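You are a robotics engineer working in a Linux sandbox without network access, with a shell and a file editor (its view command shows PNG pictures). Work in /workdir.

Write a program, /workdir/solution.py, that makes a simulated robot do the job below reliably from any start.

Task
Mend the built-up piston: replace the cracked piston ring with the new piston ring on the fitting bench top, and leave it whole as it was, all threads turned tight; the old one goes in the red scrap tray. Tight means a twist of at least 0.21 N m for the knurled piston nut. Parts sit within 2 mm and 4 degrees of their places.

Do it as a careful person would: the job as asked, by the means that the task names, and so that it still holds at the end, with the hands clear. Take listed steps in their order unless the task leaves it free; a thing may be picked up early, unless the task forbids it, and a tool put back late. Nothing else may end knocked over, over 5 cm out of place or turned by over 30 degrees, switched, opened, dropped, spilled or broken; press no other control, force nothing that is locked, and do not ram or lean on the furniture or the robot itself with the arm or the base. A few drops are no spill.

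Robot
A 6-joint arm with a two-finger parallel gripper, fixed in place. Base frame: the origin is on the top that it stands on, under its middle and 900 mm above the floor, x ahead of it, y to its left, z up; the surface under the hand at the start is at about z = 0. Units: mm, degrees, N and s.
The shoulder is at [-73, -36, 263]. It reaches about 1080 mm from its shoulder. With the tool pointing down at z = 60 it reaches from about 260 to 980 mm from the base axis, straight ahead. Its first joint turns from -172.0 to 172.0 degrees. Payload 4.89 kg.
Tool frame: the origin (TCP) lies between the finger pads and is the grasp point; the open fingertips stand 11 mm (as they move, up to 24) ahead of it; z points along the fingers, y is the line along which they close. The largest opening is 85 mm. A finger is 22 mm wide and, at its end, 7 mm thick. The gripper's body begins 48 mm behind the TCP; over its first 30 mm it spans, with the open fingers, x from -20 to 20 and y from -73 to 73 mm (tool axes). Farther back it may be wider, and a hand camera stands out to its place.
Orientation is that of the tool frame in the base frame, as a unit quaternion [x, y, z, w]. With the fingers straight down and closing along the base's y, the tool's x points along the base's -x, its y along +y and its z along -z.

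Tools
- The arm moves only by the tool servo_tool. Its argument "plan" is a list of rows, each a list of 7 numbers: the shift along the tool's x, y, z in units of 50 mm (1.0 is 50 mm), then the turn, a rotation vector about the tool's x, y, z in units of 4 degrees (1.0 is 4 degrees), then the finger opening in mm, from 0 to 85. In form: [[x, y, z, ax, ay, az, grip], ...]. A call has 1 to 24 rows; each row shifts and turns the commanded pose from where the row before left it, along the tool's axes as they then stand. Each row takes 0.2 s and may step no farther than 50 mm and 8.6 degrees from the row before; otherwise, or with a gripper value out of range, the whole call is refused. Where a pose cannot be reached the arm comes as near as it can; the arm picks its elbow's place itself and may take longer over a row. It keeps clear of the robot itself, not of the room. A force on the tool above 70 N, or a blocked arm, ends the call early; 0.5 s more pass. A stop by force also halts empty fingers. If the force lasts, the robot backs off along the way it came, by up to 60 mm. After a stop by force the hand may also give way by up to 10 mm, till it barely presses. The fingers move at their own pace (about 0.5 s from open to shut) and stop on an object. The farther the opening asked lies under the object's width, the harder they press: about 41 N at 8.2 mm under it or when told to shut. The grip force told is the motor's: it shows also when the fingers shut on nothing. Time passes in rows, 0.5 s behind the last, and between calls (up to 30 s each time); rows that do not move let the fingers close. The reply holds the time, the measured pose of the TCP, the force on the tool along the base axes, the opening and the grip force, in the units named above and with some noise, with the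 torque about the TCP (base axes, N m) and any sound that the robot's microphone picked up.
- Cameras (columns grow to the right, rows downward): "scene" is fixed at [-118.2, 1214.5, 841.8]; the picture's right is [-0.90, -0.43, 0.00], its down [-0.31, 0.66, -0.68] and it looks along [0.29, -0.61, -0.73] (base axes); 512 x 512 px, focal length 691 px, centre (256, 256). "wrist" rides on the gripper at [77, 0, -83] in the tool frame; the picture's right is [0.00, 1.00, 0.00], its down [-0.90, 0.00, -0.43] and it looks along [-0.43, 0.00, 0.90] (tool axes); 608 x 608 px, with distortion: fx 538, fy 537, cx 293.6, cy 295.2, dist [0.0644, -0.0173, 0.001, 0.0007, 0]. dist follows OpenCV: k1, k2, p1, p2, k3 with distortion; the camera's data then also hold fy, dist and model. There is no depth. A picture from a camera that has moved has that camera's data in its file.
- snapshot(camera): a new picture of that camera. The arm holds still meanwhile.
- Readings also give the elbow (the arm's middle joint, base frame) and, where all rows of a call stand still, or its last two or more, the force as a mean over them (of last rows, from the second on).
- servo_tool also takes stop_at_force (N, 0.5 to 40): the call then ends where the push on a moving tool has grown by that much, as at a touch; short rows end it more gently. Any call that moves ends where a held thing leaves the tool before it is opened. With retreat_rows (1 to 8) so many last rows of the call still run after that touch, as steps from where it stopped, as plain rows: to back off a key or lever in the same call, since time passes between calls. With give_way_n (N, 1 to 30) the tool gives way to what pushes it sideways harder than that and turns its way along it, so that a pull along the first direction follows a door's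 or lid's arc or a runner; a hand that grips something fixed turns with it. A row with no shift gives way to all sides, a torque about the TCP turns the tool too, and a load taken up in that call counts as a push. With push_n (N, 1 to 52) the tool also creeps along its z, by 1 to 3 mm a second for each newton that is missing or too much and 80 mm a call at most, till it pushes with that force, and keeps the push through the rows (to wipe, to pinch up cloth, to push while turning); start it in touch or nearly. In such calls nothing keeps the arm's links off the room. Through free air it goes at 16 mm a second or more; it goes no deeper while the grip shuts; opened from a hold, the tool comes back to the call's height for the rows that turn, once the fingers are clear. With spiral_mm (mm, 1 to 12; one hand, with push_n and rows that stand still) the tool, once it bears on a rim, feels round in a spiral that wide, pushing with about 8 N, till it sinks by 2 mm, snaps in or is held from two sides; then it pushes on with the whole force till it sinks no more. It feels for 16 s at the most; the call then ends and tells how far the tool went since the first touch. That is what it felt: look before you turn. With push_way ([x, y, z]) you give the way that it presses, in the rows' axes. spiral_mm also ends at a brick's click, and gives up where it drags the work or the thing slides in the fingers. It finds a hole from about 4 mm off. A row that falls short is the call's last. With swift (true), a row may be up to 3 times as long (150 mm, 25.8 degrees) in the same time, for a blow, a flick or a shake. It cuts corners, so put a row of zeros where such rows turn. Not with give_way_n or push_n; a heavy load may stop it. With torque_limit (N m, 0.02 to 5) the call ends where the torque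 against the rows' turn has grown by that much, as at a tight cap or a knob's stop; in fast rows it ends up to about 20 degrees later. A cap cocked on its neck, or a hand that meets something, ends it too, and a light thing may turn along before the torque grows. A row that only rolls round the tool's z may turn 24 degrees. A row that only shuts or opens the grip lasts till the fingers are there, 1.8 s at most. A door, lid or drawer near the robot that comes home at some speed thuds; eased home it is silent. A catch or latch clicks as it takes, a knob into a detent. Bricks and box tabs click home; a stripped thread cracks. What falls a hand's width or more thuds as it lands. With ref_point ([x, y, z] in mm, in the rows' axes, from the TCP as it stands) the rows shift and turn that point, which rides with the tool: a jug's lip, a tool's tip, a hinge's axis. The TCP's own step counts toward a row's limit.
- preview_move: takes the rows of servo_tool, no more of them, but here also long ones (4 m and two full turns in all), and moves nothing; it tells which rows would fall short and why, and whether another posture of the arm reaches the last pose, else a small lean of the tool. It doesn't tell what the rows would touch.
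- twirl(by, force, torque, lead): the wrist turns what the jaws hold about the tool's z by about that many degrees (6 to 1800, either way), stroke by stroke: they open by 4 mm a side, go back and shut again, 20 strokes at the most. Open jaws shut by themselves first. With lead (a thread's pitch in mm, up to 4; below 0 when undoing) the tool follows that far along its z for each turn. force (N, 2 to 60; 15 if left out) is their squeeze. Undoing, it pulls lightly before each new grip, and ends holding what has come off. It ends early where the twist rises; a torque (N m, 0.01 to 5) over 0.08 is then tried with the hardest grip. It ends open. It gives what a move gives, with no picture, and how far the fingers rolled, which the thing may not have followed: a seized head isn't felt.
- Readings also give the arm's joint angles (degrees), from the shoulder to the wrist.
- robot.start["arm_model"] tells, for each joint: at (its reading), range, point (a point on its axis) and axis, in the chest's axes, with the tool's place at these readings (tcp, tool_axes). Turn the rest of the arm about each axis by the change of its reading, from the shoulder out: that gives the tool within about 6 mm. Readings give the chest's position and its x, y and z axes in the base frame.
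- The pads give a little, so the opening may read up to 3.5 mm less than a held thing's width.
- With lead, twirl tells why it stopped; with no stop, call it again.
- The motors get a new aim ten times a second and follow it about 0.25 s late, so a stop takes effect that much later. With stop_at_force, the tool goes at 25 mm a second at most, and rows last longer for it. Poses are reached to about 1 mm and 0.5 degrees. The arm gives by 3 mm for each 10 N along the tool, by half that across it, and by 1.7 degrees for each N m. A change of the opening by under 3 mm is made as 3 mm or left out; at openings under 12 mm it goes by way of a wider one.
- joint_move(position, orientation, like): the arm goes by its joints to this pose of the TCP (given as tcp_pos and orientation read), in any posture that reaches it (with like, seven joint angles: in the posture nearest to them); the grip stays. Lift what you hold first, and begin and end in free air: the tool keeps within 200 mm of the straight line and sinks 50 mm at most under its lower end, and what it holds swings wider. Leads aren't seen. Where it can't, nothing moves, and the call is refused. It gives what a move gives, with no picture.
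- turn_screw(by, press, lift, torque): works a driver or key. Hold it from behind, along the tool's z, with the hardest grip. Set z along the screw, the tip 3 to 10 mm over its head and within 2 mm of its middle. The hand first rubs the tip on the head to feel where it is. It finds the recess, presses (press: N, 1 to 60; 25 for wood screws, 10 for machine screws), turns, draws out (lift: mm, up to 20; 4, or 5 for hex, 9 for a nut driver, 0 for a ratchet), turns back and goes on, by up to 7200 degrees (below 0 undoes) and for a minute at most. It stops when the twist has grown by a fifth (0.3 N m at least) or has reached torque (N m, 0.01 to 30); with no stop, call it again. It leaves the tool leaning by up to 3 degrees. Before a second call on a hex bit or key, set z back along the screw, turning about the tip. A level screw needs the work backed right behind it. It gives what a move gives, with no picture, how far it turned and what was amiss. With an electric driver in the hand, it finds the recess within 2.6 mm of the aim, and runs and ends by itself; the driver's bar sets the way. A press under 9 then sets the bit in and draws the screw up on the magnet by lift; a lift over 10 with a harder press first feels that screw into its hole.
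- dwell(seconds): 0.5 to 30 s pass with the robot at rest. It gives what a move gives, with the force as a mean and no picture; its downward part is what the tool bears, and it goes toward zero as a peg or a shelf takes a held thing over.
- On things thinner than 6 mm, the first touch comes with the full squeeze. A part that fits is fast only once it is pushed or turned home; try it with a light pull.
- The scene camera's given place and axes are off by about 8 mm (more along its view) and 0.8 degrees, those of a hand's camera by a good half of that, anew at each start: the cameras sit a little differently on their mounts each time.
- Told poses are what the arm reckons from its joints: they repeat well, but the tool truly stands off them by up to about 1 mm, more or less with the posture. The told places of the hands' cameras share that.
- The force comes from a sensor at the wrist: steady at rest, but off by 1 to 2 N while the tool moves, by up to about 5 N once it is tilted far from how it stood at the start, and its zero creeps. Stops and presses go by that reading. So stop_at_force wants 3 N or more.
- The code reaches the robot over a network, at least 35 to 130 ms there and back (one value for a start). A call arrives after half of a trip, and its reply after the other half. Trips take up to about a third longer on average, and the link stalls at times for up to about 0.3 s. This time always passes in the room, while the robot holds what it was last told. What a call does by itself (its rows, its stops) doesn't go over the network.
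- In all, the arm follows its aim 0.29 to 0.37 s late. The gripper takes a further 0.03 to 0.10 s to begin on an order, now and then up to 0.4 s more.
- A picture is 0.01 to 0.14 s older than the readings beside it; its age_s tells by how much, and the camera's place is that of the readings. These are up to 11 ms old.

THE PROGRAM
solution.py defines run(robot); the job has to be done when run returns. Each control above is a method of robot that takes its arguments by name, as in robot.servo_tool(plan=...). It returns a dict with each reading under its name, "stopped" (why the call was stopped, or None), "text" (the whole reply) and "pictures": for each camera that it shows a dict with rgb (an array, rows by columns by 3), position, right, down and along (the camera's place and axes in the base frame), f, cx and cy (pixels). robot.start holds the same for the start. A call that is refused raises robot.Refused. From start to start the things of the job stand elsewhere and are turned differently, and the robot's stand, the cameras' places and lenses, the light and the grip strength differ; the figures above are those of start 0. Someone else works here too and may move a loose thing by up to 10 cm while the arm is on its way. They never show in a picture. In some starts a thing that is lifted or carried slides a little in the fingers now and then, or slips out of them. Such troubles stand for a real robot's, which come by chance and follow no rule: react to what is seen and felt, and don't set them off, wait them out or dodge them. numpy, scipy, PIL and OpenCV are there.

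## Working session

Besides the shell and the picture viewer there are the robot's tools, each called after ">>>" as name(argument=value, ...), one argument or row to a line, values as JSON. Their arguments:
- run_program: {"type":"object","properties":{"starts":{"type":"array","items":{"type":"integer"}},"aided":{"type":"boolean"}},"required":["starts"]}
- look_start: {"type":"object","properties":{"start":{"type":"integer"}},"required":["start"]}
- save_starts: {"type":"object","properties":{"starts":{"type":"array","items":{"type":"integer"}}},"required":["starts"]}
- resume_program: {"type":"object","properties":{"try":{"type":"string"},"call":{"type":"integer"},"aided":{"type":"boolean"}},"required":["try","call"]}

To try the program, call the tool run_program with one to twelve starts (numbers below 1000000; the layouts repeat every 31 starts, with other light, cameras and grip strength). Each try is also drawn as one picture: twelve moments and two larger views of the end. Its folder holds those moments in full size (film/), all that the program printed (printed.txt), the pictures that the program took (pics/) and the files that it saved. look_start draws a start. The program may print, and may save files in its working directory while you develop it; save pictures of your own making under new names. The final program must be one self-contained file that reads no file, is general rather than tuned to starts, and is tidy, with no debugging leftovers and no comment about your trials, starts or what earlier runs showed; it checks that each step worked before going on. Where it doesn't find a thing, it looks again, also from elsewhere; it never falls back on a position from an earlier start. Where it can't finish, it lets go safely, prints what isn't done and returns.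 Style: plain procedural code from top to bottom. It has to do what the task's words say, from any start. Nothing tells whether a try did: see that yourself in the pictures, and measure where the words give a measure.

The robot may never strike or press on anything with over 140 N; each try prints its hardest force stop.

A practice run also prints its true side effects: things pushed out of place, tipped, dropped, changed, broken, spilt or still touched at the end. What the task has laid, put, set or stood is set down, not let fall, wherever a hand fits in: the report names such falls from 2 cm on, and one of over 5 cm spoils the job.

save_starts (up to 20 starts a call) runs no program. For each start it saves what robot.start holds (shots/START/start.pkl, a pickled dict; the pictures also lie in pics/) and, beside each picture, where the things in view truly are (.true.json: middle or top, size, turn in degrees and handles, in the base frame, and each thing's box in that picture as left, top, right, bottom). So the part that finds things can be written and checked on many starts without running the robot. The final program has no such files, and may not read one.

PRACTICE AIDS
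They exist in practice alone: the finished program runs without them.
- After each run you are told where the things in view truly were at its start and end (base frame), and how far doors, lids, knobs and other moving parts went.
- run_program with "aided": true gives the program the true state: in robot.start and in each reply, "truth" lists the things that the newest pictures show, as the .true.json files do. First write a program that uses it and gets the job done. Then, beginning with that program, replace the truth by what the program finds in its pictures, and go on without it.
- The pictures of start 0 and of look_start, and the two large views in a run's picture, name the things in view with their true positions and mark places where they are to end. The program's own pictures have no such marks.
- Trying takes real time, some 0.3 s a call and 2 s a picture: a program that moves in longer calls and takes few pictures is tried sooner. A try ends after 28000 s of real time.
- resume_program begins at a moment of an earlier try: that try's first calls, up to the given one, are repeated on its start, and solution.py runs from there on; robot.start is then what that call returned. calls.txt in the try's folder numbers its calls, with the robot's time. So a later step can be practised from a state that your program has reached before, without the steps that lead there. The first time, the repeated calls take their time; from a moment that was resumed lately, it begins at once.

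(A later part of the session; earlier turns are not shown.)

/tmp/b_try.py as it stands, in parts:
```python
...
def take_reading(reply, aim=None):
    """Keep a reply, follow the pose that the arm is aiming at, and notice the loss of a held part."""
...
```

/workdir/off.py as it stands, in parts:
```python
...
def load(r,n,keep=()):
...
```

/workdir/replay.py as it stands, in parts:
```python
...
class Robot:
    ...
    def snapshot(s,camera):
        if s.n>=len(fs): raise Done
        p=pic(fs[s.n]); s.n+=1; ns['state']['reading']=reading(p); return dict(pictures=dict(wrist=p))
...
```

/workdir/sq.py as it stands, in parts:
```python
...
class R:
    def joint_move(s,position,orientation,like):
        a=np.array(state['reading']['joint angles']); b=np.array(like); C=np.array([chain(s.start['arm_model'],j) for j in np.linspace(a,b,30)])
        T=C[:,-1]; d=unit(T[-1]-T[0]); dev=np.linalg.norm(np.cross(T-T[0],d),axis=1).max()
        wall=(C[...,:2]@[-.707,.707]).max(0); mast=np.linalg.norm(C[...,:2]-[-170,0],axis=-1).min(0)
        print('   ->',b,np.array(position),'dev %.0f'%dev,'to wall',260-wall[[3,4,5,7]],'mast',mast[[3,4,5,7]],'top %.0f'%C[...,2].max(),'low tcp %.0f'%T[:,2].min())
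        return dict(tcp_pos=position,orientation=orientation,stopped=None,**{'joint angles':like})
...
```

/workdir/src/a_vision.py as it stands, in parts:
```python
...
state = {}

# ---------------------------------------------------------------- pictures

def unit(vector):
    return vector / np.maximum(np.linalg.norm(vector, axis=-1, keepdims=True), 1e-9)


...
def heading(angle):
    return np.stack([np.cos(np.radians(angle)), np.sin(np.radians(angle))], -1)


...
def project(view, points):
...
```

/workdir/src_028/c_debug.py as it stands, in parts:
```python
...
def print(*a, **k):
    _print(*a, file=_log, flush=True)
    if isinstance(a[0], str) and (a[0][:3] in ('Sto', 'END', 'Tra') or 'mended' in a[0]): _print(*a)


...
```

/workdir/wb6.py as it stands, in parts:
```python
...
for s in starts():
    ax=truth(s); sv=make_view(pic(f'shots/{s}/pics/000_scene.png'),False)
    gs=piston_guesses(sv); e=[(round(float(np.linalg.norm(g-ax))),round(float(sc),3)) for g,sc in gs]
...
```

View /workdir/v/a.png

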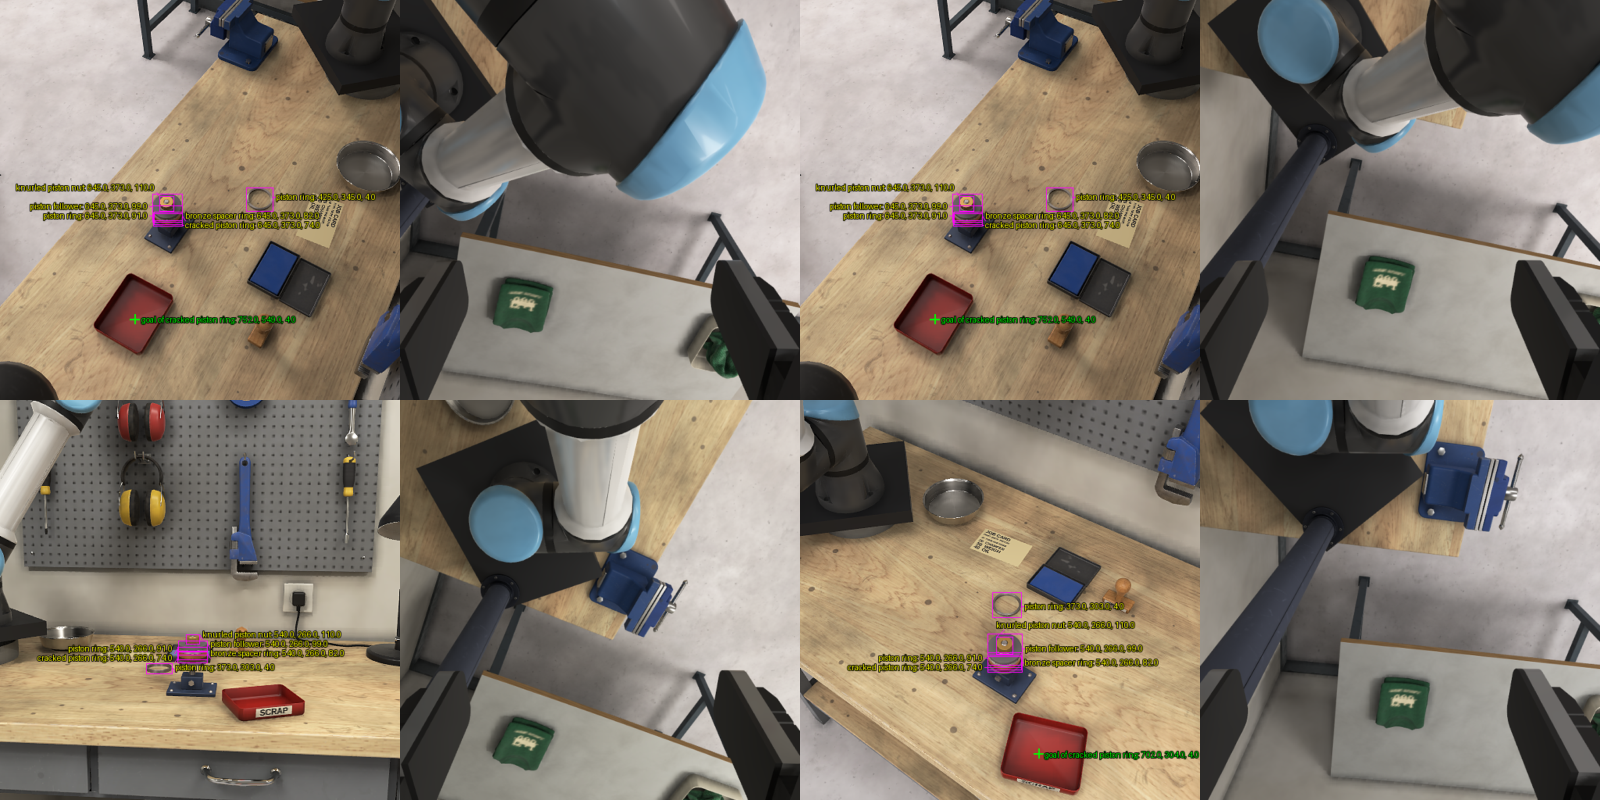

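```bash
cd /workdir && python3 - <<'EOF'
import pickle,numpy as np,glob
np.set_printoptions(precision=2,suppress=True,linewidth=200)
R=[]
for f in glob.glob('shots/*/start.pkl'):
    st=pickle.load(open(f,'rb')); s=int(f.split('/')[1])
    R.append((np.hypot(*st['chest position'][:2]),s,s%31,st['chest position'],st['joint angles'],st['tcp_pos']))
R.sort(reverse=True)
for r in R[:8]: print(r)
EOF
cat src/a_vision.py /tmp/b_try.py > solution.py && cat >> solution.py <<'EOF'


def rows_for(robot, start, goal, rows):
    model = robot.start["arm_model"]
    path = np.linspace(start, goal, rows + 1)
    places, axes = np.array(model["tcp"]), Rotation.from_matrix(np.transpose(model["tool_axes"]))
    for changes, point, axis in list(zip((path - model["at"]).T, model["point"], model["axis"]))[::-1]:
        turns = Rotation.from_rotvec(np.outer(changes, axis), degrees=True)
        places, axes = point + turns.apply(places - point), turns * axes
    shifts, turns = axes[:-1].inv().apply(np.diff(places, axis=0)), (axes[:-1].inv() * axes[1:]).as_rotvec(degrees=True)
    return np.column_stack([shifts / 50, turns / 4, np.full(rows, 85)]).tolist()


def run(robot):
    state.clear()
    state.update(mount=np.zeros(6), grey=(0.01, 0.005), held=None, opening=85.0)
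    take_reading(robot.start)
    J = lambda: state['reading']['joint angles']
    P = lambda b, lift, e=40: [b, lift, 0, e, lift + e, 90, 0]
    for b, e, l0, l1 in ((-122, 40, -35, -20), (-100, 40, -35, -20), (-145, 40, -35, -20), (-122, 60, -46, -28), (-122, 25, -27, -12)):
        r = robot.servo_tool(plan=rows_for(robot, J(), P(b, l0, e), 24)); take_reading(r)
        print(J(), r['tcp_pos'], r['chest position'], r['contact_force'], r['stopped'])
        for d in (-1, -0.3, 0.3, 1):
            print('   ', d, robot.preview_move(plan=rows_for(robot, J(), np.array(J()) + [d, l1 - l0, 0, 0, l1 - l0, 0, 0], 10))['text'][:130].replace("the arm can't take that pose from this posture", 'cant').replace('would fall short', ''))
EOF
python3 -m py_compile solution.py
```

```text
(np.float64(2.360084744241189), 3084, 15, [-1.9, 1.4, 263.1], [4.3, 15.5, 0.0, 97.3, 112.8, 90.0, 4.4], [621.6, 177.5, 278.2])
(np.float64(2.3021728866442674), 4112, 20, [-1.9, 1.3, 263.1], [-34.3, 19.8, 0.0, 80.6, 100.4, 90.0, -34.4], [653.7, -243.7, 350.3])
(np.float64(2.2671568097509267), 4078, 17, [-1.7, 1.5, 263.3], [-6.4, -5.4, 0.0, 108.1, 102.7, 89.9, -6.4], [513.2, 85.3, 358.0])
(np.float64(2.2671568097509267), 3115, 15, [-1.7, 1.5, 263.1], [-0.8, 10.3, 0.0, 92.8, 103.1, 90.0, -0.9], [618.3, 126.8, 350.4])
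(np.float64(2.2671568097509267), 17, 17, [-1.7, 1.5, 263.2], [-14.0, 4.0, 0.0, 99.8, 103.7, 90.0, -14.1], [586.0, 8.0, 352.0])
(np.float64(2.193171219946131), 3024, 17, [-1.5, 1.6, 263.1], [-19.3, -0.8, 0.0, 96.2, 95.4, 90.1, -19.4], [559.6, -32.2, 408.5])
(np.float64(2.193171219946131), 3013, 6, [-1.5, 1.6, 262.9], [-15.6, 3.0, 0.0, 100.7, 103.8, 90.0, -15.6], [579.8, -4.6, 352.4])
(np.float64(2.1400934559032696), 4041, 11, [-1.7, 1.3, 263.1], [-33.4, 1.0, 0.0, 103.4, 104.3, 90.0, -33.5], [538.5, -155.4, 348.9])
```

>>> run_program(
  starts=[4046,4107],
  aided=true,
)

```text
start 4046: the program ran to its end; ended at 30 s after 25 calls; force stops 0; side effects: none; picture: runs/050_start4046/film.png
truly, at the start (base frame, mm): piston ring middle [425.0, 345.0, 4.0], turned -78.0 degrees; bronze spacer ring middle [645.0, 373.0, 82.0], turned 45.0 degrees; piston ring middle [645.0, 373.0, 91.0], turned 45.0 degrees; piston follower middle [645.0, 373.0, 99.0], turned 45.0 degrees; knurled piston nut middle [645.0, 373.0, 110.0], turned 45.0 degrees; cracked piston ring middle [645.0, 373.0, 74.0], turned 45.0 degrees; scrap tray top [752.0, 549.0, 4.0], turned 47.0 degrees; job card middle [305.0, 430.0, 0.0], turned 51.0 degrees
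truly, at the end (base frame, mm): piston ring middle [425.0, 345.0, 4.0], turned -78.0 degrees; bronze spacer ring middle [645.0, 373.0, 82.0], turned 45.0 degrees; piston ring middle [645.0, 373.0, 91.0], turned 45.0 degrees; piston follower middle [645.0, 373.0, 99.0], turned 45.0 degrees; knurled piston nut middle [645.0, 373.0, 110.0], turned 45.0 degrees; cracked piston ring middle [645.0, 373.0, 74.0], turned 45.0 degrees; scrap tray top [752.0, 549.0, 4.0], turned 47.0 degrees
[-121.1, -34.9, 0.0, 40.1, 5.2, 90.0, 0.8] [230.3, 22.6, 760.0] [-0.1, 0.1, 263.1] [0.4, -0.1, -0.2] None
    -1 every row is in reach
    -0.3 every row is in reach
    0.3 every row is in reach
    1 every row is in reach
[-99.4, -35.1, 0.0, 40.4, 5.5, 89.8, 0.7] [210.4, 84.4, 759.3] [-0.1, 0.1, 263.1] [-0.1, -0.5, -0.3] None
    -1 every row is in reach
    -0.3 every row is in reach
    0.3 every row is in reach
    1 every row is in reach
[-144.5, -35.1, 0.0, 40.3, 5.2, 90.0, 0.3] [226.3, -46.2, 759.0] [-0.1, 0.1, 263.1] [0.4, 0.1, 0.0] None
    -1 : row 10 (row 10: the arm would meet the robot's body; short by 18.0 mm and 0.0 degrees; no clear posture reaches 
    -0.3 : row 10 (row 10: the arm would meet the robot's body; short by 15.0 mm and 0.0 degrees; no clear posture reaches 
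    0.3 : row 10 (row 10: the arm would meet the robot's body; short by 14.0 mm and 0.0 degrees; no clear posture reaches 
    1 : row 10 (row 10: the arm would meet the robot's body; short by 12.0 mm and 0.0 degrees; no clear posture reaches 
[-123.1, -45.8, 0.0, 59.7, 13.5, 90.2, -1.1] [233.0, 21.7, 697.2] [-0.1, 0.1, 263.1] [0.0, -0.4, 0.3] None
    -1 every row is in reach
    -0.3 every row is in reach
    0.3 every row is in reach
    1 every row is in reach
[-121.9, -27.1, 0.0, 25.0, -2.0, 90.2, 0.2] [229.8, 20.9, 791.5] [-0.1, 0.1, 263.1] [0.0, -0.3, -0.4] None
    -1 : row 6 (row 6: the arm is stretched; short by 21.0 mm and 0.0 degrees; another posture of the arm reaches the las
    -0.3 : row 5 (row 5: the arm is stretched; short by 11.0 mm and 0.0 degrees; another posture of the arm reaches the las
    0.3 : row 5 (row 5: the arm is stretched; short by 11.0 mm and 0.0 degrees; another posture of the arm reaches the las
    1 : row 6 (row 6: the arm is stretched; short by 21.0 mm and 0.0 degrees; another posture of the arm reaches the las

start 4107: the program ran to its end; ended at 31 s after 25 calls; force stops 0; side effects: none; picture: runs/050_start4107/film.png
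truly, at the start (base frame, mm): piston ring middle [373.0, 303.0, 4.0], turned 116.0 degrees; bronze spacer ring middle [540.0, 266.0, 82.0], turned 45.0 degrees; piston ring middle [540.0, 266.0, 91.0], turned 45.0 degrees; piston follower middle [540.0, 266.0, 99.0], turned 45.0 degrees; knurled piston nut middle [540.0, 266.0, 110.0], turned 45.0 degrees; cracked piston ring middle [540.0, 266.0, 74.0], turned 45.0 degrees; ear defenders middle [102.0, 450.0, 418.0], turned -135.0 degrees; ear defenders middle [102.0, 450.0, 645.0], turned -135.0 degrees; flat screwdriver middle [-104.0, 261.0, 404.0], turned 97.0 degrees
truly, at the end (base frame, mm): piston ring middle [373.0, 303.0, 4.0], turned 116.0 degrees; bronze spacer ring middle [540.0, 266.0, 82.0], turned 45.0 degrees; piston ring middle [540.0, 266.0, 91.0], turned 45.0 degrees; piston follower middle [540.0, 266.0, 99.0], turned 45.0 degrees; knurled piston nut middle [540.0, 266.0, 110.0], turned 45.0 degrees; cracked piston ring middle [540.0, 266.0, 74.0], turned 45.0 degrees
[-122.6, -35.0, 0.0, 39.9, 4.9, 90.2, -0.7] [231.4, 21.4, 759.9] [0.0, 0.0, 263.1] [0.2, 0.0, 0.7] None
    -1 every row is in reach
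    -0.3 every row is in reach
    0.3 every row is in reach
    1 every row is in reach
[-99.0, -35.2, 0.0, 40.5, 5.3, 89.7, 1.0] [210.6, 86.2, 759.1] [0.0, 0.0, 263.1] [0.5, -0.4, 0.2] None
    -1 every row is in reach
    -0.3 every row is in reach
    0.3 every row is in reach
    1 every row is in reach
[-144.6, -35.0, 0.0, 40.1, 5.1, 89.8, 0.5] [226.7, -47.1, 759.7] [0.0, 0.0, 263.1] [0.3, 0.2, 0.5] None
    -1 every row is in reach
    -0.3 : row 8, 9, 10 (row 8: joint 1 at its end (1 is at the shoulder); short by 18.0 mm and 0.0 degrees; another postur
    0.3 : row 8, 9, 10 (row 8: joint 1 at its end (1 is at the shoulder); short by 17.0 mm and 0.0 degrees; another postur
    1 : row 8, 9, 10 (row 8: joint 1 at its end (1 is at the shoulder); short by 17.0 mm and 0.0 degrees; another postur
[-122.3, -46.1, 0.0, 60.0, 14.1, 90.2, -0.5] [232.0, 23.0, 696.9] [0.0, 0.0, 263.1] [0.0, -0.5, 0.5] None
    -1 every row is in reach
    -0.3 every row is in reach
    0.3 every row is in reach
    1 every row is in reach
[-122.4, -26.9, 0.0, 24.8, -2.2, 90.1, -0.5] [230.0, 19.3, 791.5] [0.0, 0.0, 263.1] [0.6, -0.7, -0.5] None
    -1 every row is in reach
    -0.3 every row is in reach
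    0.3 every row is in reach
    1 every row is in reach
```

```bash
cd /workdir && python3 - <<'EOF'
import pickle,numpy as np,glob,cv2
exec(open('src/a_vision.py').read())
R=[]
for f in glob.glob('shots/*/start.pkl'):
    st=pickle.load(open(f,'rb')); s=int(f.split('/')[1])
    v=dict(st['pictures']['scene'],on_hand=False)
    zs=np.arange(0,1300,50.); P=np.column_stack([np.full_like(zs,-120),np.zeros_like(zs),zs])
    px=project(v,P); ok=(px>10).all(1)&(px<502).all(1)
    R.append((zs[ok].max() if ok.any() else -1,s))
R.sort(reverse=True); print(R[:20])
ims=[]
for z,s in R[:8]:
    im=cv2.imread(f'shots/{s}/pics/000_scene.png'); cv2.putText(im,f'{s} {s%31}',(5,20),0,0.7,(0,0,255),2); ims.append(cv2.resize(im,(400,400)))
cv2.imwrite('v/a.png',np.vstack([np.hstack(ims[:4]),np.hstack(ims[4:])]))
EOF
```

```text
[(np.float64(800.0), 4091), (np.float64(800.0), 4010), (np.float64(800.0), 6), (np.float64(750.0), 4106), (np.float64(750.0), 4047), (np.float64(750.0), 4005), (np.float64(750.0), 3010), (np.float64(700.0), 4103), (np.float64(700.0), 4071), (np.float64(700.0), 3006), (np.float64(650.0), 4090), (np.float64(650.0), 4064), (np.float64(650.0), 4062), (np.float64(650.0), 4053), (np.float64(650.0), 4038), (np.float64(650.0), 4020), (np.float64(650.0), 4011), (np.float64(650.0), 3111), (np.float64(650.0), 3090), (np.float64(650.0), 3049)]
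```

View /workdir/v/a.png

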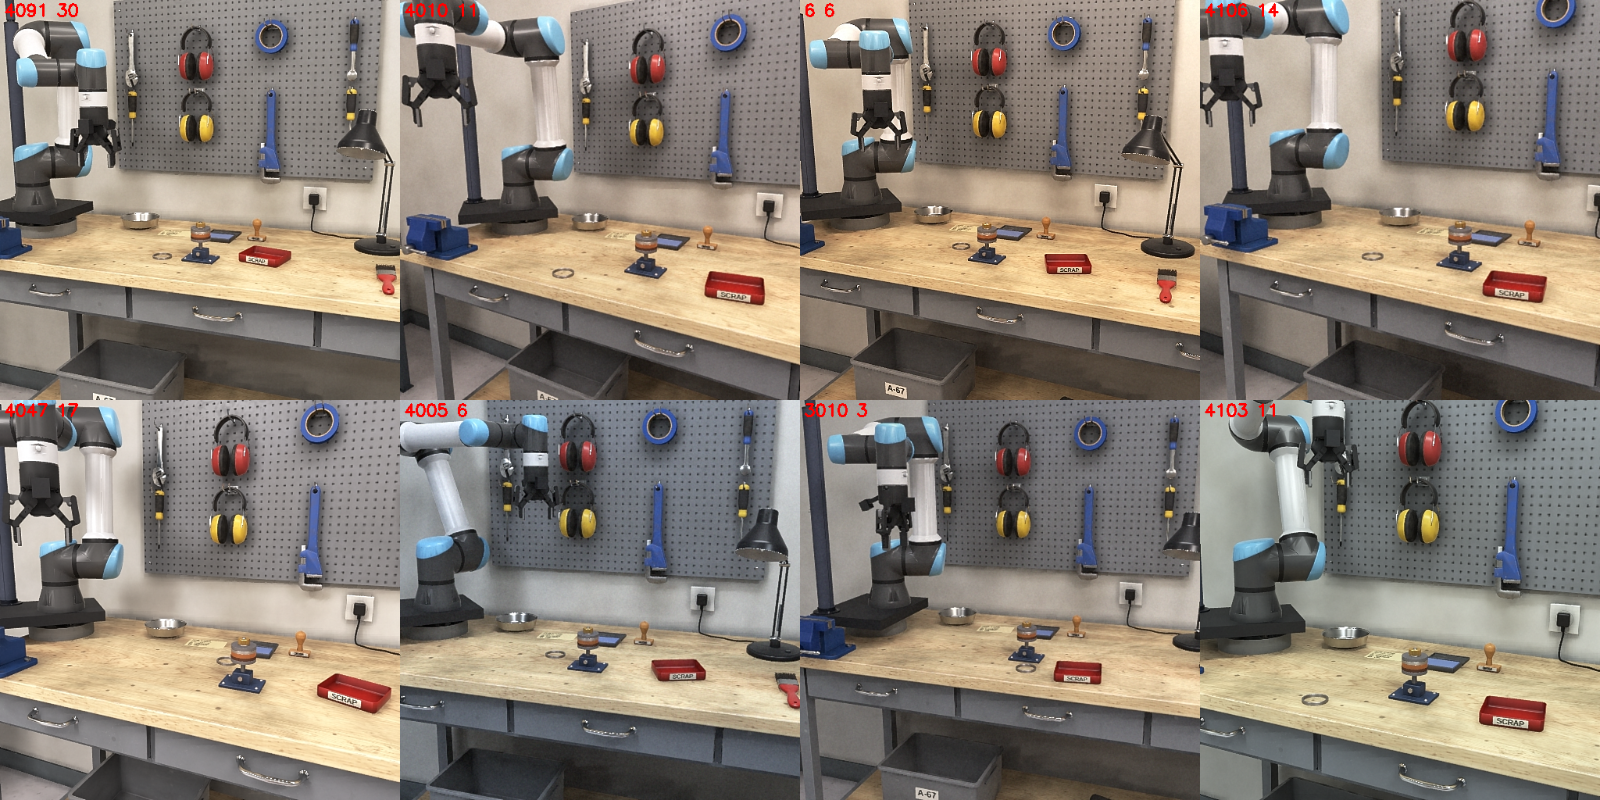

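```bash
cd /workdir && cat src/a_vision.py /tmp/b_try.py > solution.py && cat >> solution.py <<'EOF'


def fk(robot, path):
    model = robot.start["arm_model"]
    places, axes = np.array(model["tcp"]), Rotation.from_matrix(np.transpose(model["tool_axes"]))
    for changes, point, axis in list(zip((path - model["at"]).T, model["point"], model["axis"]))[::-1]:
        turns = Rotation.from_rotvec(np.outer(changes, axis), degrees=True)
        places, axes = point + turns.apply(places - point), turns * axes
    return places, axes


def rows_for(robot, start, goal, rows):
    places, axes = fk(robot, np.linspace(start, goal, rows + 1))
    shifts, turns = axes[:-1].inv().apply(np.diff(places, axis=0)), (axes[:-1].inv() * axes[1:]).as_rotvec(degrees=True)
    return np.column_stack([shifts / 50, turns / 4, np.full(rows, 85)]).tolist()


def run(robot):
    state.clear()
    state.update(mount=np.zeros(6), grey=(0.01, 0.005), held=None, opening=85.0)
    take_reading(robot.start)
    J = lambda: state['reading']['joint angles']
    for b in (-125, -160):
        home = [b, -70, 0, 45, -25, 90, 0]
        take_reading(robot.servo_tool(plan=rows_for(robot, J(), home, 24)))
        G = np.array([[b, -70, 0, 45, j5, j6, j7] for j5 in range(-60, 100, 5) for j6 in range(30, 150, 5) for j7 in range(-90, 91, 30)], float)
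        p, a = fk(robot, G); cam = p + [0, 0, 263] + a.apply([77, 0, -83]); along = a.apply([-0.43, 0, 0.9])
        k = ((unit(np.array([-100, -50, 1000]) - cam) * along).sum(1) - 0.0003 * abs(G - home).sum(1)).argmax()
        take_reading(robot.servo_tool(plan=rows_for(robot, J(), G[k], 24)))
        print(G[k], J(), state['reading']['stopped'])
        robot.snapshot(camera='wrist')
        take_reading(robot.servo_tool(plan=rows_for(robot, J(), home, 24)))
EOF
python3 -m py_compile solution.py
```

```text
(no output)
```

>>> run_program(
  starts=[4046,4107],
  aided=true,
)

```text
start 4046: the program ran to its end; ended at 34 s after 8 calls; force stops 0; side effects: none; picture: runs/051_start4046/film.png
truly, at the start (base frame, mm): piston ring middle [425.0, 345.0, 4.0], turned -78.0 degrees; bronze spacer ring middle [645.0, 373.0, 82.0], turned 45.0 degrees; piston ring middle [645.0, 373.0, 91.0], turned 45.0 degrees; piston follower middle [645.0, 373.0, 99.0], turned 45.0 degrees; knurled piston nut middle [645.0, 373.0, 110.0], turned 45.0 degrees; cracked piston ring middle [645.0, 373.0, 74.0], turned 45.0 degrees; scrap tray top [752.0, 549.0, 4.0], turned 47.0 degrees; job card middle [305.0, 430.0, 0.0], turned 51.0 degrees
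truly, at the end (base frame, mm): piston ring middle [425.0, 345.0, 4.0], turned -78.0 degrees; bronze spacer ring middle [645.0, 373.0, 82.0], turned 45.0 degrees; piston ring middle [645.0, 373.0, 91.0], turned 45.0 degrees; piston follower middle [645.0, 373.0, 99.0], turned 45.0 degrees; knurled piston nut middle [645.0, 373.0, 110.0], turned 45.0 degrees; cracked piston ring middle [645.0, 373.0, 74.0], turned 45.0 degrees; scrap tray top [752.0, 549.0, 4.0], turned 47.0 degrees
[-125.  -70.    0.   45.   60.  110.    0.] [-125.1, -69.7, 0.0, 44.4, 59.5, 109.8, -0.2] None
[-160.  -70.    0.   45.   60.  100.    0.] [-160.0, -69.9, 0.0, 45.0, 59.8, 99.9, 0.3] None

start 4107: the program ran to its end; ended at 34 s after 8 calls; force stops 0; side effects: none; picture: runs/051_start4107/film.png
truly, at the start (base frame, mm): piston ring middle [373.0, 303.0, 4.0], turned 116.0 degrees; bronze spacer ring middle [540.0, 266.0, 82.0], turned 45.0 degrees; piston ring middle [540.0, 266.0, 91.0], turned 45.0 degrees; piston follower middle [540.0, 266.0, 99.0], turned 45.0 degrees; knurled piston nut middle [540.0, 266.0, 110.0], turned 45.0 degrees; cracked piston ring middle [540.0, 266.0, 74.0], turned 45.0 degrees; ear defenders middle [102.0, 450.0, 418.0], turned -135.0 degrees; ear defenders middle [102.0, 450.0, 645.0], turned -135.0 degrees; flat screwdriver middle [-104.0, 261.0, 404.0], turned 97.0 degrees
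truly, at the end (base frame, mm): piston ring middle [373.0, 303.0, 4.0], turned 116.0 degrees; bronze spacer ring middle [540.0, 266.0, 82.0], turned 45.0 degrees; piston ring middle [540.0, 266.0, 91.0], turned 45.0 degrees; piston follower middle [540.0, 266.0, 99.0], turned 45.0 degrees; knurled piston nut middle [540.0, 266.0, 110.0], turned 45.0 degrees; cracked piston ring middle [540.0, 266.0, 74.0], turned 45.0 degrees
[-125.  -70.    0.   45.   60.  110.    0.] [-125.1, -70.0, 0.0, 44.8, 60.0, 110.0, -0.1] None
[-160.  -70.    0.   45.   60.  100.    0.] [-160.0, -69.8, 0.0, 44.8, 59.8, 100.1, 0.1] None
```

```bash
cd /workdir && ls runs/051_start4046/pics && python3 - <<'EOF'
import cv2,numpy as np,glob,json
ims=[]
for s in (4046,4107):
    for f in sorted(glob.glob(f'runs/051_start{s}/pics/*wrist.png'))[1:]:
        ims.append(cv2.resize(cv2.imread(f),(400,400))); j=json.load(open(f[:-3]+'json')); print(f,j['position'],j['along'],j['right'])
cv2.imwrite('v/a.png',np.hstack(ims))
EOF
```

```text
000_scene.json
000_scene.png
000_wrist.json
000_wrist.png
005_wrist.json
005_wrist.png
012_wrist.json
012_wrist.png
runs/051_start4046/pics/005_wrist.png [363.4, 294.5, 775.1] [-0.7568, -0.5505, 0.3524] [0.5769, -0.816, -0.0354]
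runs/051_start4046/pics/012_wrist.png [477.7, 39.4, 774.4] [-0.9221, -0.1691, 0.348] [0.1764, -0.9843, -0.0107]
runs/051_start4107/pics/005_wrist.png [363.7, 293.1, 774.7] [-0.7589, -0.5444, 0.3573] [0.573, -0.819, -0.0306]
runs/051_start4107/pics/012_wrist.png [478.8, 38.2, 774.5] [-0.9224, -0.1655, 0.349] [0.1717, -0.9851, -0.0131]
```

View /workdir/v/a.png

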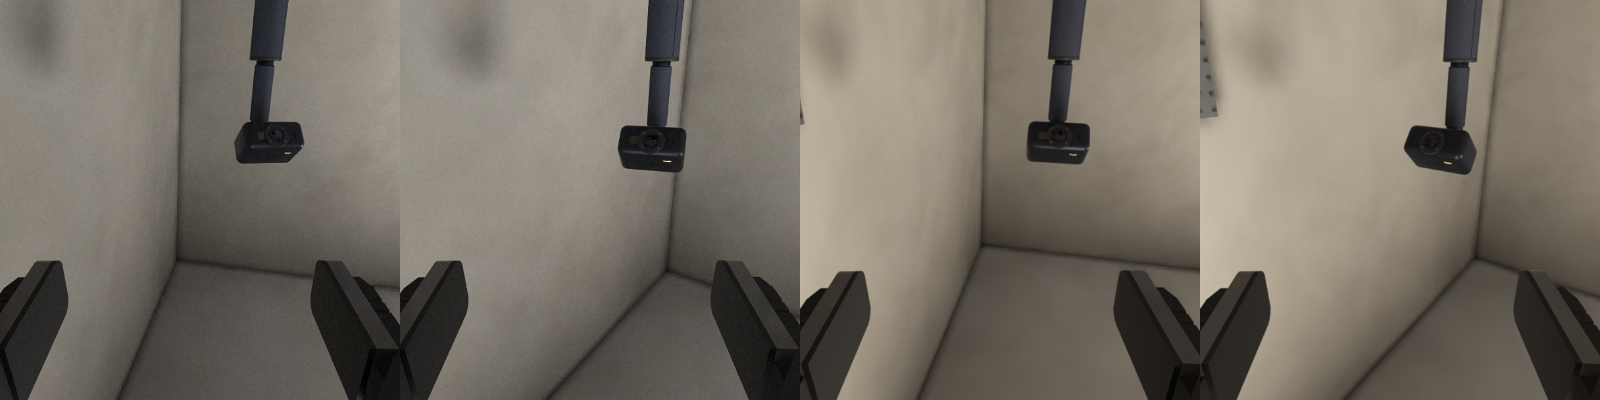

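```bash
cd /workdir && cat src/a_vision.py /tmp/b_try.py > solution.py && cat >> solution.py <<'EOF'


def swing_joints(robot, goal, rows=24, **options):
    model = robot.start["arm_model"]
    path = np.linspace(state["reading"]["joint angles"], goal, rows + 1)
    places, axes = np.array(model["tcp"]), Rotation.from_matrix(np.transpose(model["tool_axes"]))
    for changes, point, axis in list(zip((path - model["at"]).T, model["point"], model["axis"]))[::-1]:
        turns = Rotation.from_rotvec(np.outer(changes, axis), degrees=True)
        places, axes = point + turns.apply(places - point), turns * axes
    shifts, turns = axes[:-1].inv().apply(np.diff(places, axis=0)), (axes[:-1].inv() * axes[1:]).as_rotvec(degrees=True)
    t = state['reading']['t']
    stop = take_reading(robot.servo_tool(plan=np.column_stack([shifts / 50, turns / 4, np.full(rows, 85)]).tolist(), **options))
    err = np.array(state['reading']['joint angles']) - goal
    return ('B' if stop else '') + '%.0f' % abs(err).max() + ('' if state['reading']['t'] - t < rows * 0.2 + 0.9 else 's')


def run(robot):
    state.clear()
    state.update(mount=np.zeros(6), grey=(0.01, 0.005), held=None, opening=85.0)
    take_reading(robot.start)
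    P = lambda b, lift, e=60: [b, lift, 0, e, lift + e, 90, 0]
    swing_joints(robot, P(-100, -46))
    def cross(by, rows, **o):
        return swing_joints(robot, np.array(state['reading']['joint angles']) + [0, by, 0, 0, by, 0, 0], rows, **o)
    for base, rows in ((-100, 5), (-100, 12), (-100, 24), (-115, 5)):
        out = []
        for k in range(4):
            try:
                r = [swing_joints(robot, P(base + k, -46), 8), cross(18, rows)]
                r += [swing_joints(robot, P(base + k, -28), 8), cross(-18, rows)]
            except robot.Refused as e:
                r = ['R', swing_joints(robot, P(base, -46))]
            out.append(' '.join(r))
        print(base, rows, out)
EOF
python3 -m py_compile solution.py
```

```text
(no output)
```

>>> run_program(
  starts=[4046,4015,4109],
  aided=true,
)

```text
start 4046: the program ran to its end; ended at 126 s after 65 calls; force stops 0; side effects: none; picture: runs/052_start4046/film.png
truly, at the start (base frame, mm): piston ring middle [425.0, 345.0, 4.0], turned -78.0 degrees; bronze spacer ring middle [645.0, 373.0, 82.0], turned 45.0 degrees; piston ring middle [645.0, 373.0, 91.0], turned 45.0 degrees; piston follower middle [645.0, 373.0, 99.0], turned 45.0 degrees; knurled piston nut middle [645.0, 373.0, 110.0], turned 45.0 degrees; cracked piston ring middle [645.0, 373.0, 74.0], turned 45.0 degrees; scrap tray top [752.0, 549.0, 4.0], turned 47.0 degrees; job card middle [305.0, 430.0, 0.0], turned 51.0 degrees
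truly, at the end (base frame, mm): piston ring middle [425.0, 345.0, 4.0], turned -78.0 degrees; bronze spacer ring middle [645.0, 373.0, 82.0], turned 45.0 degrees; piston ring middle [645.0, 373.0, 91.0], turned 45.0 degrees; piston follower middle [645.0, 373.0, 99.0], turned 45.0 degrees; knurled piston nut middle [645.0, 373.0, 110.0], turned 45.0 degrees; cracked piston ring middle [645.0, 373.0, 74.0], turned 45.0 degrees; scrap tray top [752.0, 549.0, 4.0], turned 47.0 degrees
-100 5 ['1 B69s 5 B28s', '21 0 1 B56s', '2 B66s 3 B63s', '2 B29s 11 14']
-100 12 ['R B36', 'B35 0 1 B58s', '2 B69s 4 B65s', '5 B28s 9 4']
-100 24 ['R B70', 'R B70', 'R B70', 'R B70']
-115 5 ['B70 B18 B70 B18', 'B70 B18 B70 B18', 'B70 B18 B70 B18', 'B70 B18 B70 B18']

start 4015: the program ran to its end; ended at 192 s after 65 calls; force stops 0; side effects: none; picture: runs/052_start4015/film.png
truly, at the start (base frame, mm): piston ring middle [426.0, 344.0, 4.0], turned -78.0 degrees; bronze spacer ring middle [646.0, 372.0, 82.0], turned 45.0 degrees; piston ring middle [646.0, 372.0, 91.0], turned 45.0 degrees; piston follower middle [646.0, 372.0, 99.0], turned 45.0 degrees; knurled piston nut middle [646.0, 372.0, 110.0], turned 45.0 degrees; cracked piston ring middle [646.0, 372.0, 74.0], turned 45.0 degrees; scrap tray top [753.0, 548.0, 4.0], turned 47.0 degrees; ear defenders middle [208.0, 556.0, 418.0], turned -135.0 degrees
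truly, at the end (base frame, mm): piston ring middle [426.0, 344.0, 4.0], turned -78.0 degrees; bronze spacer ring middle [646.0, 372.0, 82.0], turned 45.0 degrees; piston ring middle [646.0, 372.0, 91.0], turned 45.0 degrees; piston follower middle [646.0, 372.0, 99.0], turned 45.0 degrees; knurled piston nut middle [646.0, 372.0, 110.0], turned 45.0 degrees; cracked piston ring middle [646.0, 372.0, 74.0], turned 45.0 degrees; scrap tray top [753.0, 548.0, 4.0], turned 47.0 degrees
-100 5 ['0 0 0 0', '0 0 0 1', '0 0 0 0', '1 0 0 0']
-100 12 ['0 0 1 0', '0 0 1 1', '0 1s 1s 0s', '0s 0 0 1s']
-100 24 ['1s 0 0 0s', '0s 1s 0s 0', '0 72 73 0', '2s 1s 1s 0']
-115 5 ['0 0 1 1', '0 0 0 0', '1 1 0 0s', '0 3s 0 1s']

start 4109: the program ran to its end; ended at 177 s after 65 calls; force stops 0; side effects: none; picture: runs/052_start4109/film.png
truly, at the start (base frame, mm): piston ring middle [490.0, 411.0, 4.0], turned -111.0 degrees; bronze spacer ring middle [646.0, 372.0, 82.0], turned 45.0 degrees; piston ring middle [646.0, 372.0, 91.0], turned 45.0 degrees; piston follower middle [646.0, 372.0, 99.0], turned 45.0 degrees; knurled piston nut middle [646.0, 372.0, 110.0], turned 45.0 degrees; cracked piston ring middle [646.0, 372.0, 74.0], turned 45.0 degrees; scrap tray top [801.0, 569.0, 4.0], turned 24.0 degrees
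truly, at the end (base frame, mm): piston ring middle [490.0, 411.0, 4.0], turned -111.0 degrees; bronze spacer ring middle [646.0, 372.0, 82.0], turned 45.0 degrees; piston ring middle [646.0, 372.0, 91.0], turned 45.0 degrees; piston follower middle [646.0, 372.0, 99.0], turned 45.0 degrees; knurled piston nut middle [646.0, 372.0, 110.0], turned 45.0 degrees; cracked piston ring middle [646.0, 372.0, 74.0], turned 45.0 degrees; scrap tray top [801.0, 569.0, 4.0], turned 24.0 degrees
-100 5 ['0 0 1 1', '1 0 0 0', '0 1 0 0', '0 1 1 1']
-100 12 ['0 1 1 0', '0 1 1 0', '0 1 1 1', '0 0 0 1']
-100 24 ['1 1 0 1', '1 1 1 0', '0 0 0 0', '0 0 0 1']
-115 5 ['0s 0 1 0', '0 0 0 0', '0 0s 0 0s', '0 0 0 0']
```

```bash
cd /workdir && cat src/a_vision.py /tmp/b_try.py > solution.py && cat >> solution.py <<'EOF'


def fk(robot, path):
    model = robot.start["arm_model"]
    places, axes = np.array(model["tcp"]), Rotation.from_matrix(np.transpose(model["tool_axes"]))
    for changes, point, axis in list(zip((path - model["at"]).T, model["point"], model["axis"]))[::-1]:
        turns = Rotation.from_rotvec(np.outer(changes, axis), degrees=True)
        places, axes = point + turns.apply(places - point), turns * axes
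    return places, axes


def rows_for(robot, start, goal, rows):
    places, axes = fk(robot, np.linspace(start, goal, rows + 1))
    shifts, turns = axes[:-1].inv().apply(np.diff(places, axis=0)), (axes[:-1].inv() * axes[1:]).as_rotvec(degrees=True)
    return np.column_stack([shifts / 50, turns / 4, np.full(rows, 85)]).tolist()


def run(robot):
    state.clear()
    state.update(mount=np.zeros(6), grey=(0.01, 0.005), held=None, opening=85.0)
    take_reading(robot.start)
    J = lambda: np.array(state['reading']['joint angles'])
    P = lambda b, lift, e=60: np.array([b, lift, 0, e, lift + e, 90, 0], float)
    def show(r, what):
        take_reading(r)
        print(what, r['t'], r['tcp_pos'], (fk(robot, J()[None])[0][0] + [0, 0, 263] - r['tcp_pos']).round(1), r['joint angles'], r['contact_force'], (r['stopped'] or '')[:40])
    show(robot.servo_tool(plan=rows_for(robot, J(), P(-100, -46), 24)), 'pre')
    for row in rows_for(robot, J(), J() + [0, 18, 0, 0, 18, 0, 0], 5):
        show(robot.servo_tool(plan=[row]), 'row')
    show(robot.servo_tool(plan=rows_for(robot, J(), P(-100, -46), 24)), 'back')
    for goal in (P(-100, -46), P(-100, -28), P(-70, -20), P(-40, -10)):
        p, a = fk(robot, goal[None])
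        try: show(robot.joint_move(position=(p[0] + [0, 0, 263]).tolist(), orientation=a[0].as_quat().tolist(), like=goal.tolist()), 'jm')
        except robot.Refused as e: print(e)
    print(state['reading']['text'])
EOF
python3 -m py_compile solution.py
```

```text
(no output)
```

>>> run_program(
  starts=[4046],
  aided=true,
)

```text
start 4046: the program ran to its end; ended at 25 s after 11 calls; force stops 0; side effects: none; picture: runs/053_start4046/film.png
truly, at the start (base frame, mm): piston ring middle [425.0, 345.0, 4.0], turned -78.0 degrees; bronze spacer ring middle [645.0, 373.0, 82.0], turned 45.0 degrees; piston ring middle [645.0, 373.0, 91.0], turned 45.0 degrees; piston follower middle [645.0, 373.0, 99.0], turned 45.0 degrees; knurled piston nut middle [645.0, 373.0, 110.0], turned 45.0 degrees; cracked piston ring middle [645.0, 373.0, 74.0], turned 45.0 degrees; scrap tray top [752.0, 549.0, 4.0], turned 47.0 degrees; job card middle [305.0, 430.0, 0.0], turned 51.0 degrees
truly, at the end (base frame, mm): piston ring middle [425.0, 345.0, 4.0], turned -78.0 degrees; bronze spacer ring middle [645.0, 373.0, 82.0], turned 45.0 degrees; piston ring middle [645.0, 373.0, 91.0], turned 45.0 degrees; piston follower middle [645.0, 373.0, 99.0], turned 45.0 degrees; knurled piston nut middle [645.0, 373.0, 110.0], turned 45.0 degrees; cracked piston ring middle [645.0, 373.0, 74.0], turned 45.0 degrees; scrap tray top [752.0, 549.0, 4.0], turned 47.0 degrees
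pre 6.4 [209.7, 86.4, 696.8] [-0.1  0.6 -0.2] [-99.5, -45.9, 0.0, 60.0, 13.9, 90.2, 0.7] [0.3, -0.2, 0.2] 
row 7.3 [202.3, 44.0, 709.0] [-0.1 -0.3  0.1] [-99.4, -42.1, 0.0, 59.9, 17.5, 90.2, 0.7] [-0.1, -0.2, 0.1] 
row 8.3 [195.9, 1.1, 718.0] [ 0.2 -0.1  0.3] [-100.6, -38.7, 0.0, 59.7, 20.8, 90.1, -0.5] [0.1, 0.0, -0.1] 
row 9.7 [192.8, -44.1, 724.1] [-0.1 -0.4 -0.1] [-126.4, -38.8, 0.0, 57.2, 18.3, 90.2, -26.2] [0.0, 0.2, -0.2] 
row 11.6 [185.6, -88.4, 728.0] [-0.1  0.3  0. ] [-155.1, -39.8, 0.0, 53.8, 14.1, 90.3, -54.9] [0.0, -0.1, 0.1] 
row 13.3 [180.0, -114.5, 728.0] [ 0.  -0.   0.1] [-170.3, -40.7, 0.0, 52.0, 11.6, 90.2, -70.2] [-0.1, -0.4, -0.4] 
back 19.7 [211.9, 85.1, 697.1] [ 0.  -0.4 -0.1] [-99.8, -45.8, 0.0, 60.0, 14.0, 89.7, 0.4] [0.2, -0.6, 0.2] 
jm 20.6 [211.2, 86.2, 697.1] [ 0.1 -0.4 -0.1] [-99.4, -45.8, 0.0, 60.0, 14.0, 89.7, 0.8] [0.1, -0.6, 0.0] 
jm 21.9 [223.6, -21.4, 728.3] [ 0.  -0.5  0.2] [-62.9, -29.7, 0.0, 60.5, 31.7, 89.6, 37.2] [-0.3, -0.2, 0.3] 
jm 23.5 [257.3, -148.0, 720.5] [ 0.1  0.2 -0.1] [-70.1, -19.9, 0.0, 59.9, 39.7, 89.7, -0.3] [-0.1, -0.1, 0.4] 
jm 25.1 [396.7, -107.1, 691.6] [ 0.3  0.1 -0.2] [-39.9, -9.8, 0.0, 59.8, 49.8, 90.0, 0.2] [-0.1, -0.3, -0.2] 
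t: 25.1
tcp_pos: [396.7, -107.1, 691.6]
orientation: [0.343, 0.939, 0.001, -0.002]
contact_force: [-0.1, -0.3, -0.2]
wrist_torque: [0.03, -0.01, -0.01]
gripper_width: 85.2
gripper_force: 0.1
joint angles: [-39.9, -9.8, 0.0, 59.8, 49.8, 90.0, 0.2]
elbow: [9.0, 51.9, 682.0]
chest position: [-0.1, 0.1, 263.1]
chest axes: [[1.0, 0.0001, 0.0], [-0.0001, 1.0, 0.0], [0.0, 0.0, 1.0]]
```

```bash
cd /workdir && cat src/a_vision.py /tmp/b_try.py > solution.py && cat >> solution.py <<'EOF'


def fk(robot, path):
    model = robot.start["arm_model"]
    places, axes = np.array(model["tcp"]), Rotation.from_matrix(np.transpose(model["tool_axes"]))
    for changes, point, axis in list(zip((path - model["at"]).T, model["point"], model["axis"]))[::-1]:
        turns = Rotation.from_rotvec(np.outer(changes, axis), degrees=True)
        places, axes = point + turns.apply(places - point), turns * axes
    return places, axes


def rows_for(robot, start, goal, rows):
    places, axes = fk(robot, np.linspace(start, goal, rows + 1))
    shifts, turns = axes[:-1].inv().apply(np.diff(places, axis=0)), (axes[:-1].inv() * axes[1:]).as_rotvec(degrees=True)
    return np.column_stack([shifts / 50, turns / 4, np.full(rows, 85)]).tolist()


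def run(robot):
    state.clear()
    state.update(mount=np.zeros(6), grey=(0.01, 0.005), held=None, opening=85.0)
    take_reading(robot.start)
    J = lambda: np.array(state['reading']['joint angles'])
    P = lambda b, lift, e=60: np.array([b, lift, 0, e, lift + e, 90, 0], float)
    S = lambda: 425 * heading(J()[1])[1] + 392 * heading(J()[1] + J()[3])[1] + 100
    def jm(goal):
        p, a = fk(robot, goal[None])
        try: return take_reading(robot.joint_move(position=(p[0] + [0, 0, 263]).tolist(), orientation=a[0].as_quat().tolist(), like=goal.tolist()))
        except robot.Refused as e: return 'R'
    def sv(goal, rows=24):
        try: return take_reading(robot.servo_tool(plan=rows_for(robot, J(), goal, rows)))
        except robot.Refused as e: return 'R'
    for name, go in (('jm', jm), ('jm', jm), ('jm', jm), ('sv', lambda g: sv(g, 7))):
        out = []
        for k in range(6):
            side = np.sign(S()); b = -100 + np.random.uniform(-3, 3)
            sv(P(b, -37 + 9 * side))
            r = go(P(J()[0], -37 - 9 * side))
            out.append('%+d:%+.0f,%+.0f%s' % (side, S(), J()[0] - b, (r or '')[:1]))
        print(name, *out)
EOF
python3 -m py_compile solution.py
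```

```text
(no output)
```

>>> run_program(
  starts=[4046,17,3084],
  aided=true,
)

```text
start 4046: the program ran to its end; ended at 59 s after 48 calls; force stops 0; side effects: none; picture: runs/054_start4046/film.png
truly, at the start (base frame, mm): piston ring middle [425.0, 345.0, 4.0], turned -78.0 degrees; bronze spacer ring middle [645.0, 373.0, 82.0], turned 45.0 degrees; piston ring middle [645.0, 373.0, 91.0], turned 45.0 degrees; piston follower middle [645.0, 373.0, 99.0], turned 45.0 degrees; knurled piston nut middle [645.0, 373.0, 110.0], turned 45.0 degrees; cracked piston ring middle [645.0, 373.0, 74.0], turned 45.0 degrees; scrap tray top [752.0, 549.0, 4.0], turned 47.0 degrees; job card middle [305.0, 430.0, 0.0], turned 51.0 degrees
truly, at the end (base frame, mm): piston ring middle [425.0, 345.0, 4.0], turned -78.0 degrees; bronze spacer ring middle [645.0, 373.0, 82.0], turned 45.0 degrees; piston ring middle [645.0, 373.0, 91.0], turned 45.0 degrees; piston follower middle [645.0, 373.0, 99.0], turned 45.0 degrees; knurled piston nut middle [645.0, 373.0, 110.0], turned 45.0 degrees; cracked piston ring middle [645.0, 373.0, 74.0], turned 45.0 degrees; scrap tray top [752.0, 549.0, 4.0], turned 47.0 degrees; flat screwdriver middle [1.0, 368.0, 404.0], turned 97.0 degrees
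jm -1:+85,+34 +1:+236,+92R +1:+92,+28 +1:+111,+84 +1:-96,-40 -1:+96,+43
jm +1:+112,+194 +1:+108,+179R +1:+108,+180R +1:+108,+177R +1:+108,+179R +1:+108,+178R
jm +1:+108,+178R +1:+108,+176R +1:+108,+177R +1:+108,+180R +1:+108,+176R +1:+108,+178R
sv +1:+108,+175R +1:+108,+178R +1:+108,+178R +1:+108,+179R +1:+108,+179R +1:+108,+179R

start 17: the program ran to its end; ended at 77 s after 48 calls; force stops 1, the hardest at 70 N; side effects: none; picture: runs/054_start17/film.png
truly, at the start (base frame, mm): piston ring middle [489.0, 413.0, 4.0], turned -111.0 degrees; bronze spacer ring middle [645.0, 373.0, 82.0], turned 45.0 degrees; piston ring middle [645.0, 373.0, 91.0], turned 45.0 degrees; piston follower middle [645.0, 373.0, 99.0], turned 45.0 degrees; knurled piston nut middle [645.0, 373.0, 110.0], turned 45.0 degrees; cracked piston ring middle [645.0, 373.0, 74.0], turned 45.0 degrees
truly, at the end (base frame, mm): piston ring middle [489.0, 413.0, 4.0], turned -111.0 degrees; bronze spacer ring middle [645.0, 373.0, 82.0], turned 45.0 degrees; piston ring middle [645.0, 373.0, 91.0], turned 45.0 degrees; piston follower middle [645.0, 373.0, 99.0], turned 45.0 degrees; knurled piston nut middle [645.0, 373.0, 110.0], turned 45.0 degrees; cracked piston ring middle [645.0, 373.0, 74.0], turned 45.0 degrees
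jm +1:+93,+28 +1:+116,+93t +1:+116,+93R +1:+114,+93R +1:-92,-40 -1:+96,+41
jm +1:+328,+152t +1:+94,+29 +1:+110,+82 +1:-99,-43 -1:-139,-70R -1:-138,-71R
jm -1:-134,-73R -1:-133,-68R -1:-131,-72R -1:-128,-69R -1:-125,-72R -1:-124,-70R
sv -1:-121,-72R -1:-118,-71R -1:-118,-71R -1:-115,-70R -1:-112,-69R -1:-109,-73R

start 3084: the program ran to its end; ended at 45 s after 48 calls; force stops 0; side effects: none; picture: runs/054_start3084/film.png
truly, at the start (base frame, mm): piston ring middle [371.0, 304.0, 4.0], turned 116.0 degrees; bronze spacer ring middle [539.0, 267.0, 82.0], turned 45.0 degrees; piston ring middle [539.0, 267.0, 91.0], turned 45.0 degrees; piston follower middle [539.0, 267.0, 99.0], turned 45.0 degrees; knurled piston nut middle [539.0, 267.0, 110.0], turned 45.0 degrees; cracked piston ring middle [539.0, 267.0, 74.0], turned 45.0 degrees; scrap tray top [701.0, 305.0, 4.0], turned 66.0 degrees; red scrap tray middle [701.0, 305.0, 13.0], turned 66.0 degrees
truly, at the end (base frame, mm): piston ring middle [371.0, 304.0, 4.0], turned 116.0 degrees; bronze spacer ring middle [539.0, 267.0, 82.0], turned 45.0 degrees; piston ring middle [539.0, 267.0, 91.0], turned 45.0 degrees; piston follower middle [539.0, 267.0, 99.0], turned 45.0 degrees; knurled piston nut middle [539.0, 267.0, 110.0], turned 45.0 degrees; cracked piston ring middle [539.0, 267.0, 74.0], turned 45.0 degrees; scrap tray top [701.0, 305.0, 4.0], turned 66.0 degrees
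jm +1:-81,-34 -1:-170,-71R -1:-173,-68R -1:-173,-72R -1:-173,-69R -1:-173,-69R
jm -1:-173,-67R -1:-173,-69R -1:-173,-72R -1:-173,-67R -1:-173,-70R -1:-173,-70R
jm -1:-173,-70R -1:-173,-72R -1:-173,-67R -1:-173,-69R -1:-173,-67R -1:-173,-68R
sv -1:-173,-67R -1:-173,-68R -1:-173,-68R -1:-173,-70R -1:-173,-67R -1:-173,-72R
```

```bash
cd /workdir && python3 - <<'EOF'
import pickle,numpy as np,glob,collections
R=[]
for f in glob.glob('shots/*/start.pkl'):
    st=pickle.load(open(f,'rb')); s=int(f.split('/')[1])
    if np.hypot(*st['chest position'][:2])>0.8: R.append((s,s%31))
print(len(R),sorted(R))
s=open('solution.py').read()
s=s[:s.index("    for name, go in (('jm', jm)")]+'''    out = []
    for k in range(8):
        d = np.random.uniform(-2, 2, 3)
        a, b = P(-100 + d[0], -53 + d[2]), P(-70 + d[1], -20 + d[2])
        if k == 0:
            r = sv(a if S() < 0 else b)
        goal = b if S() < 0 else a
        r = jm(goal)
        out.append('%s:%+.0f,%.0f%s' % ('b' if goal is b else 'a', S(), abs(J() - goal).max(), (r or '')[:1]))
        if r not in (None, 'R'): break
        if abs(J() - goal).max() > 5 and r != 'R':
            out.append(str(J().round())); break
    print(*out)
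'''
open('solution.py','w').write(s)
EOF
python3 -m py_compile solution.py
```

```text
28 [(6, 6), (11, 11), (15, 15), (17, 17), (3013, 6), (3022, 15), (3023, 16), (3024, 17), (3042, 4), (3044, 6), (3049, 11), (3054, 16), (3058, 20), (3075, 6), (3084, 15), (3106, 6), (3115, 15), (4010, 11), (4014, 15), (4019, 20), (4041, 11), (4046, 16), (4047, 17), (4067, 6), (4078, 17), (4103, 11), (4108, 16), (4112, 20)]
```

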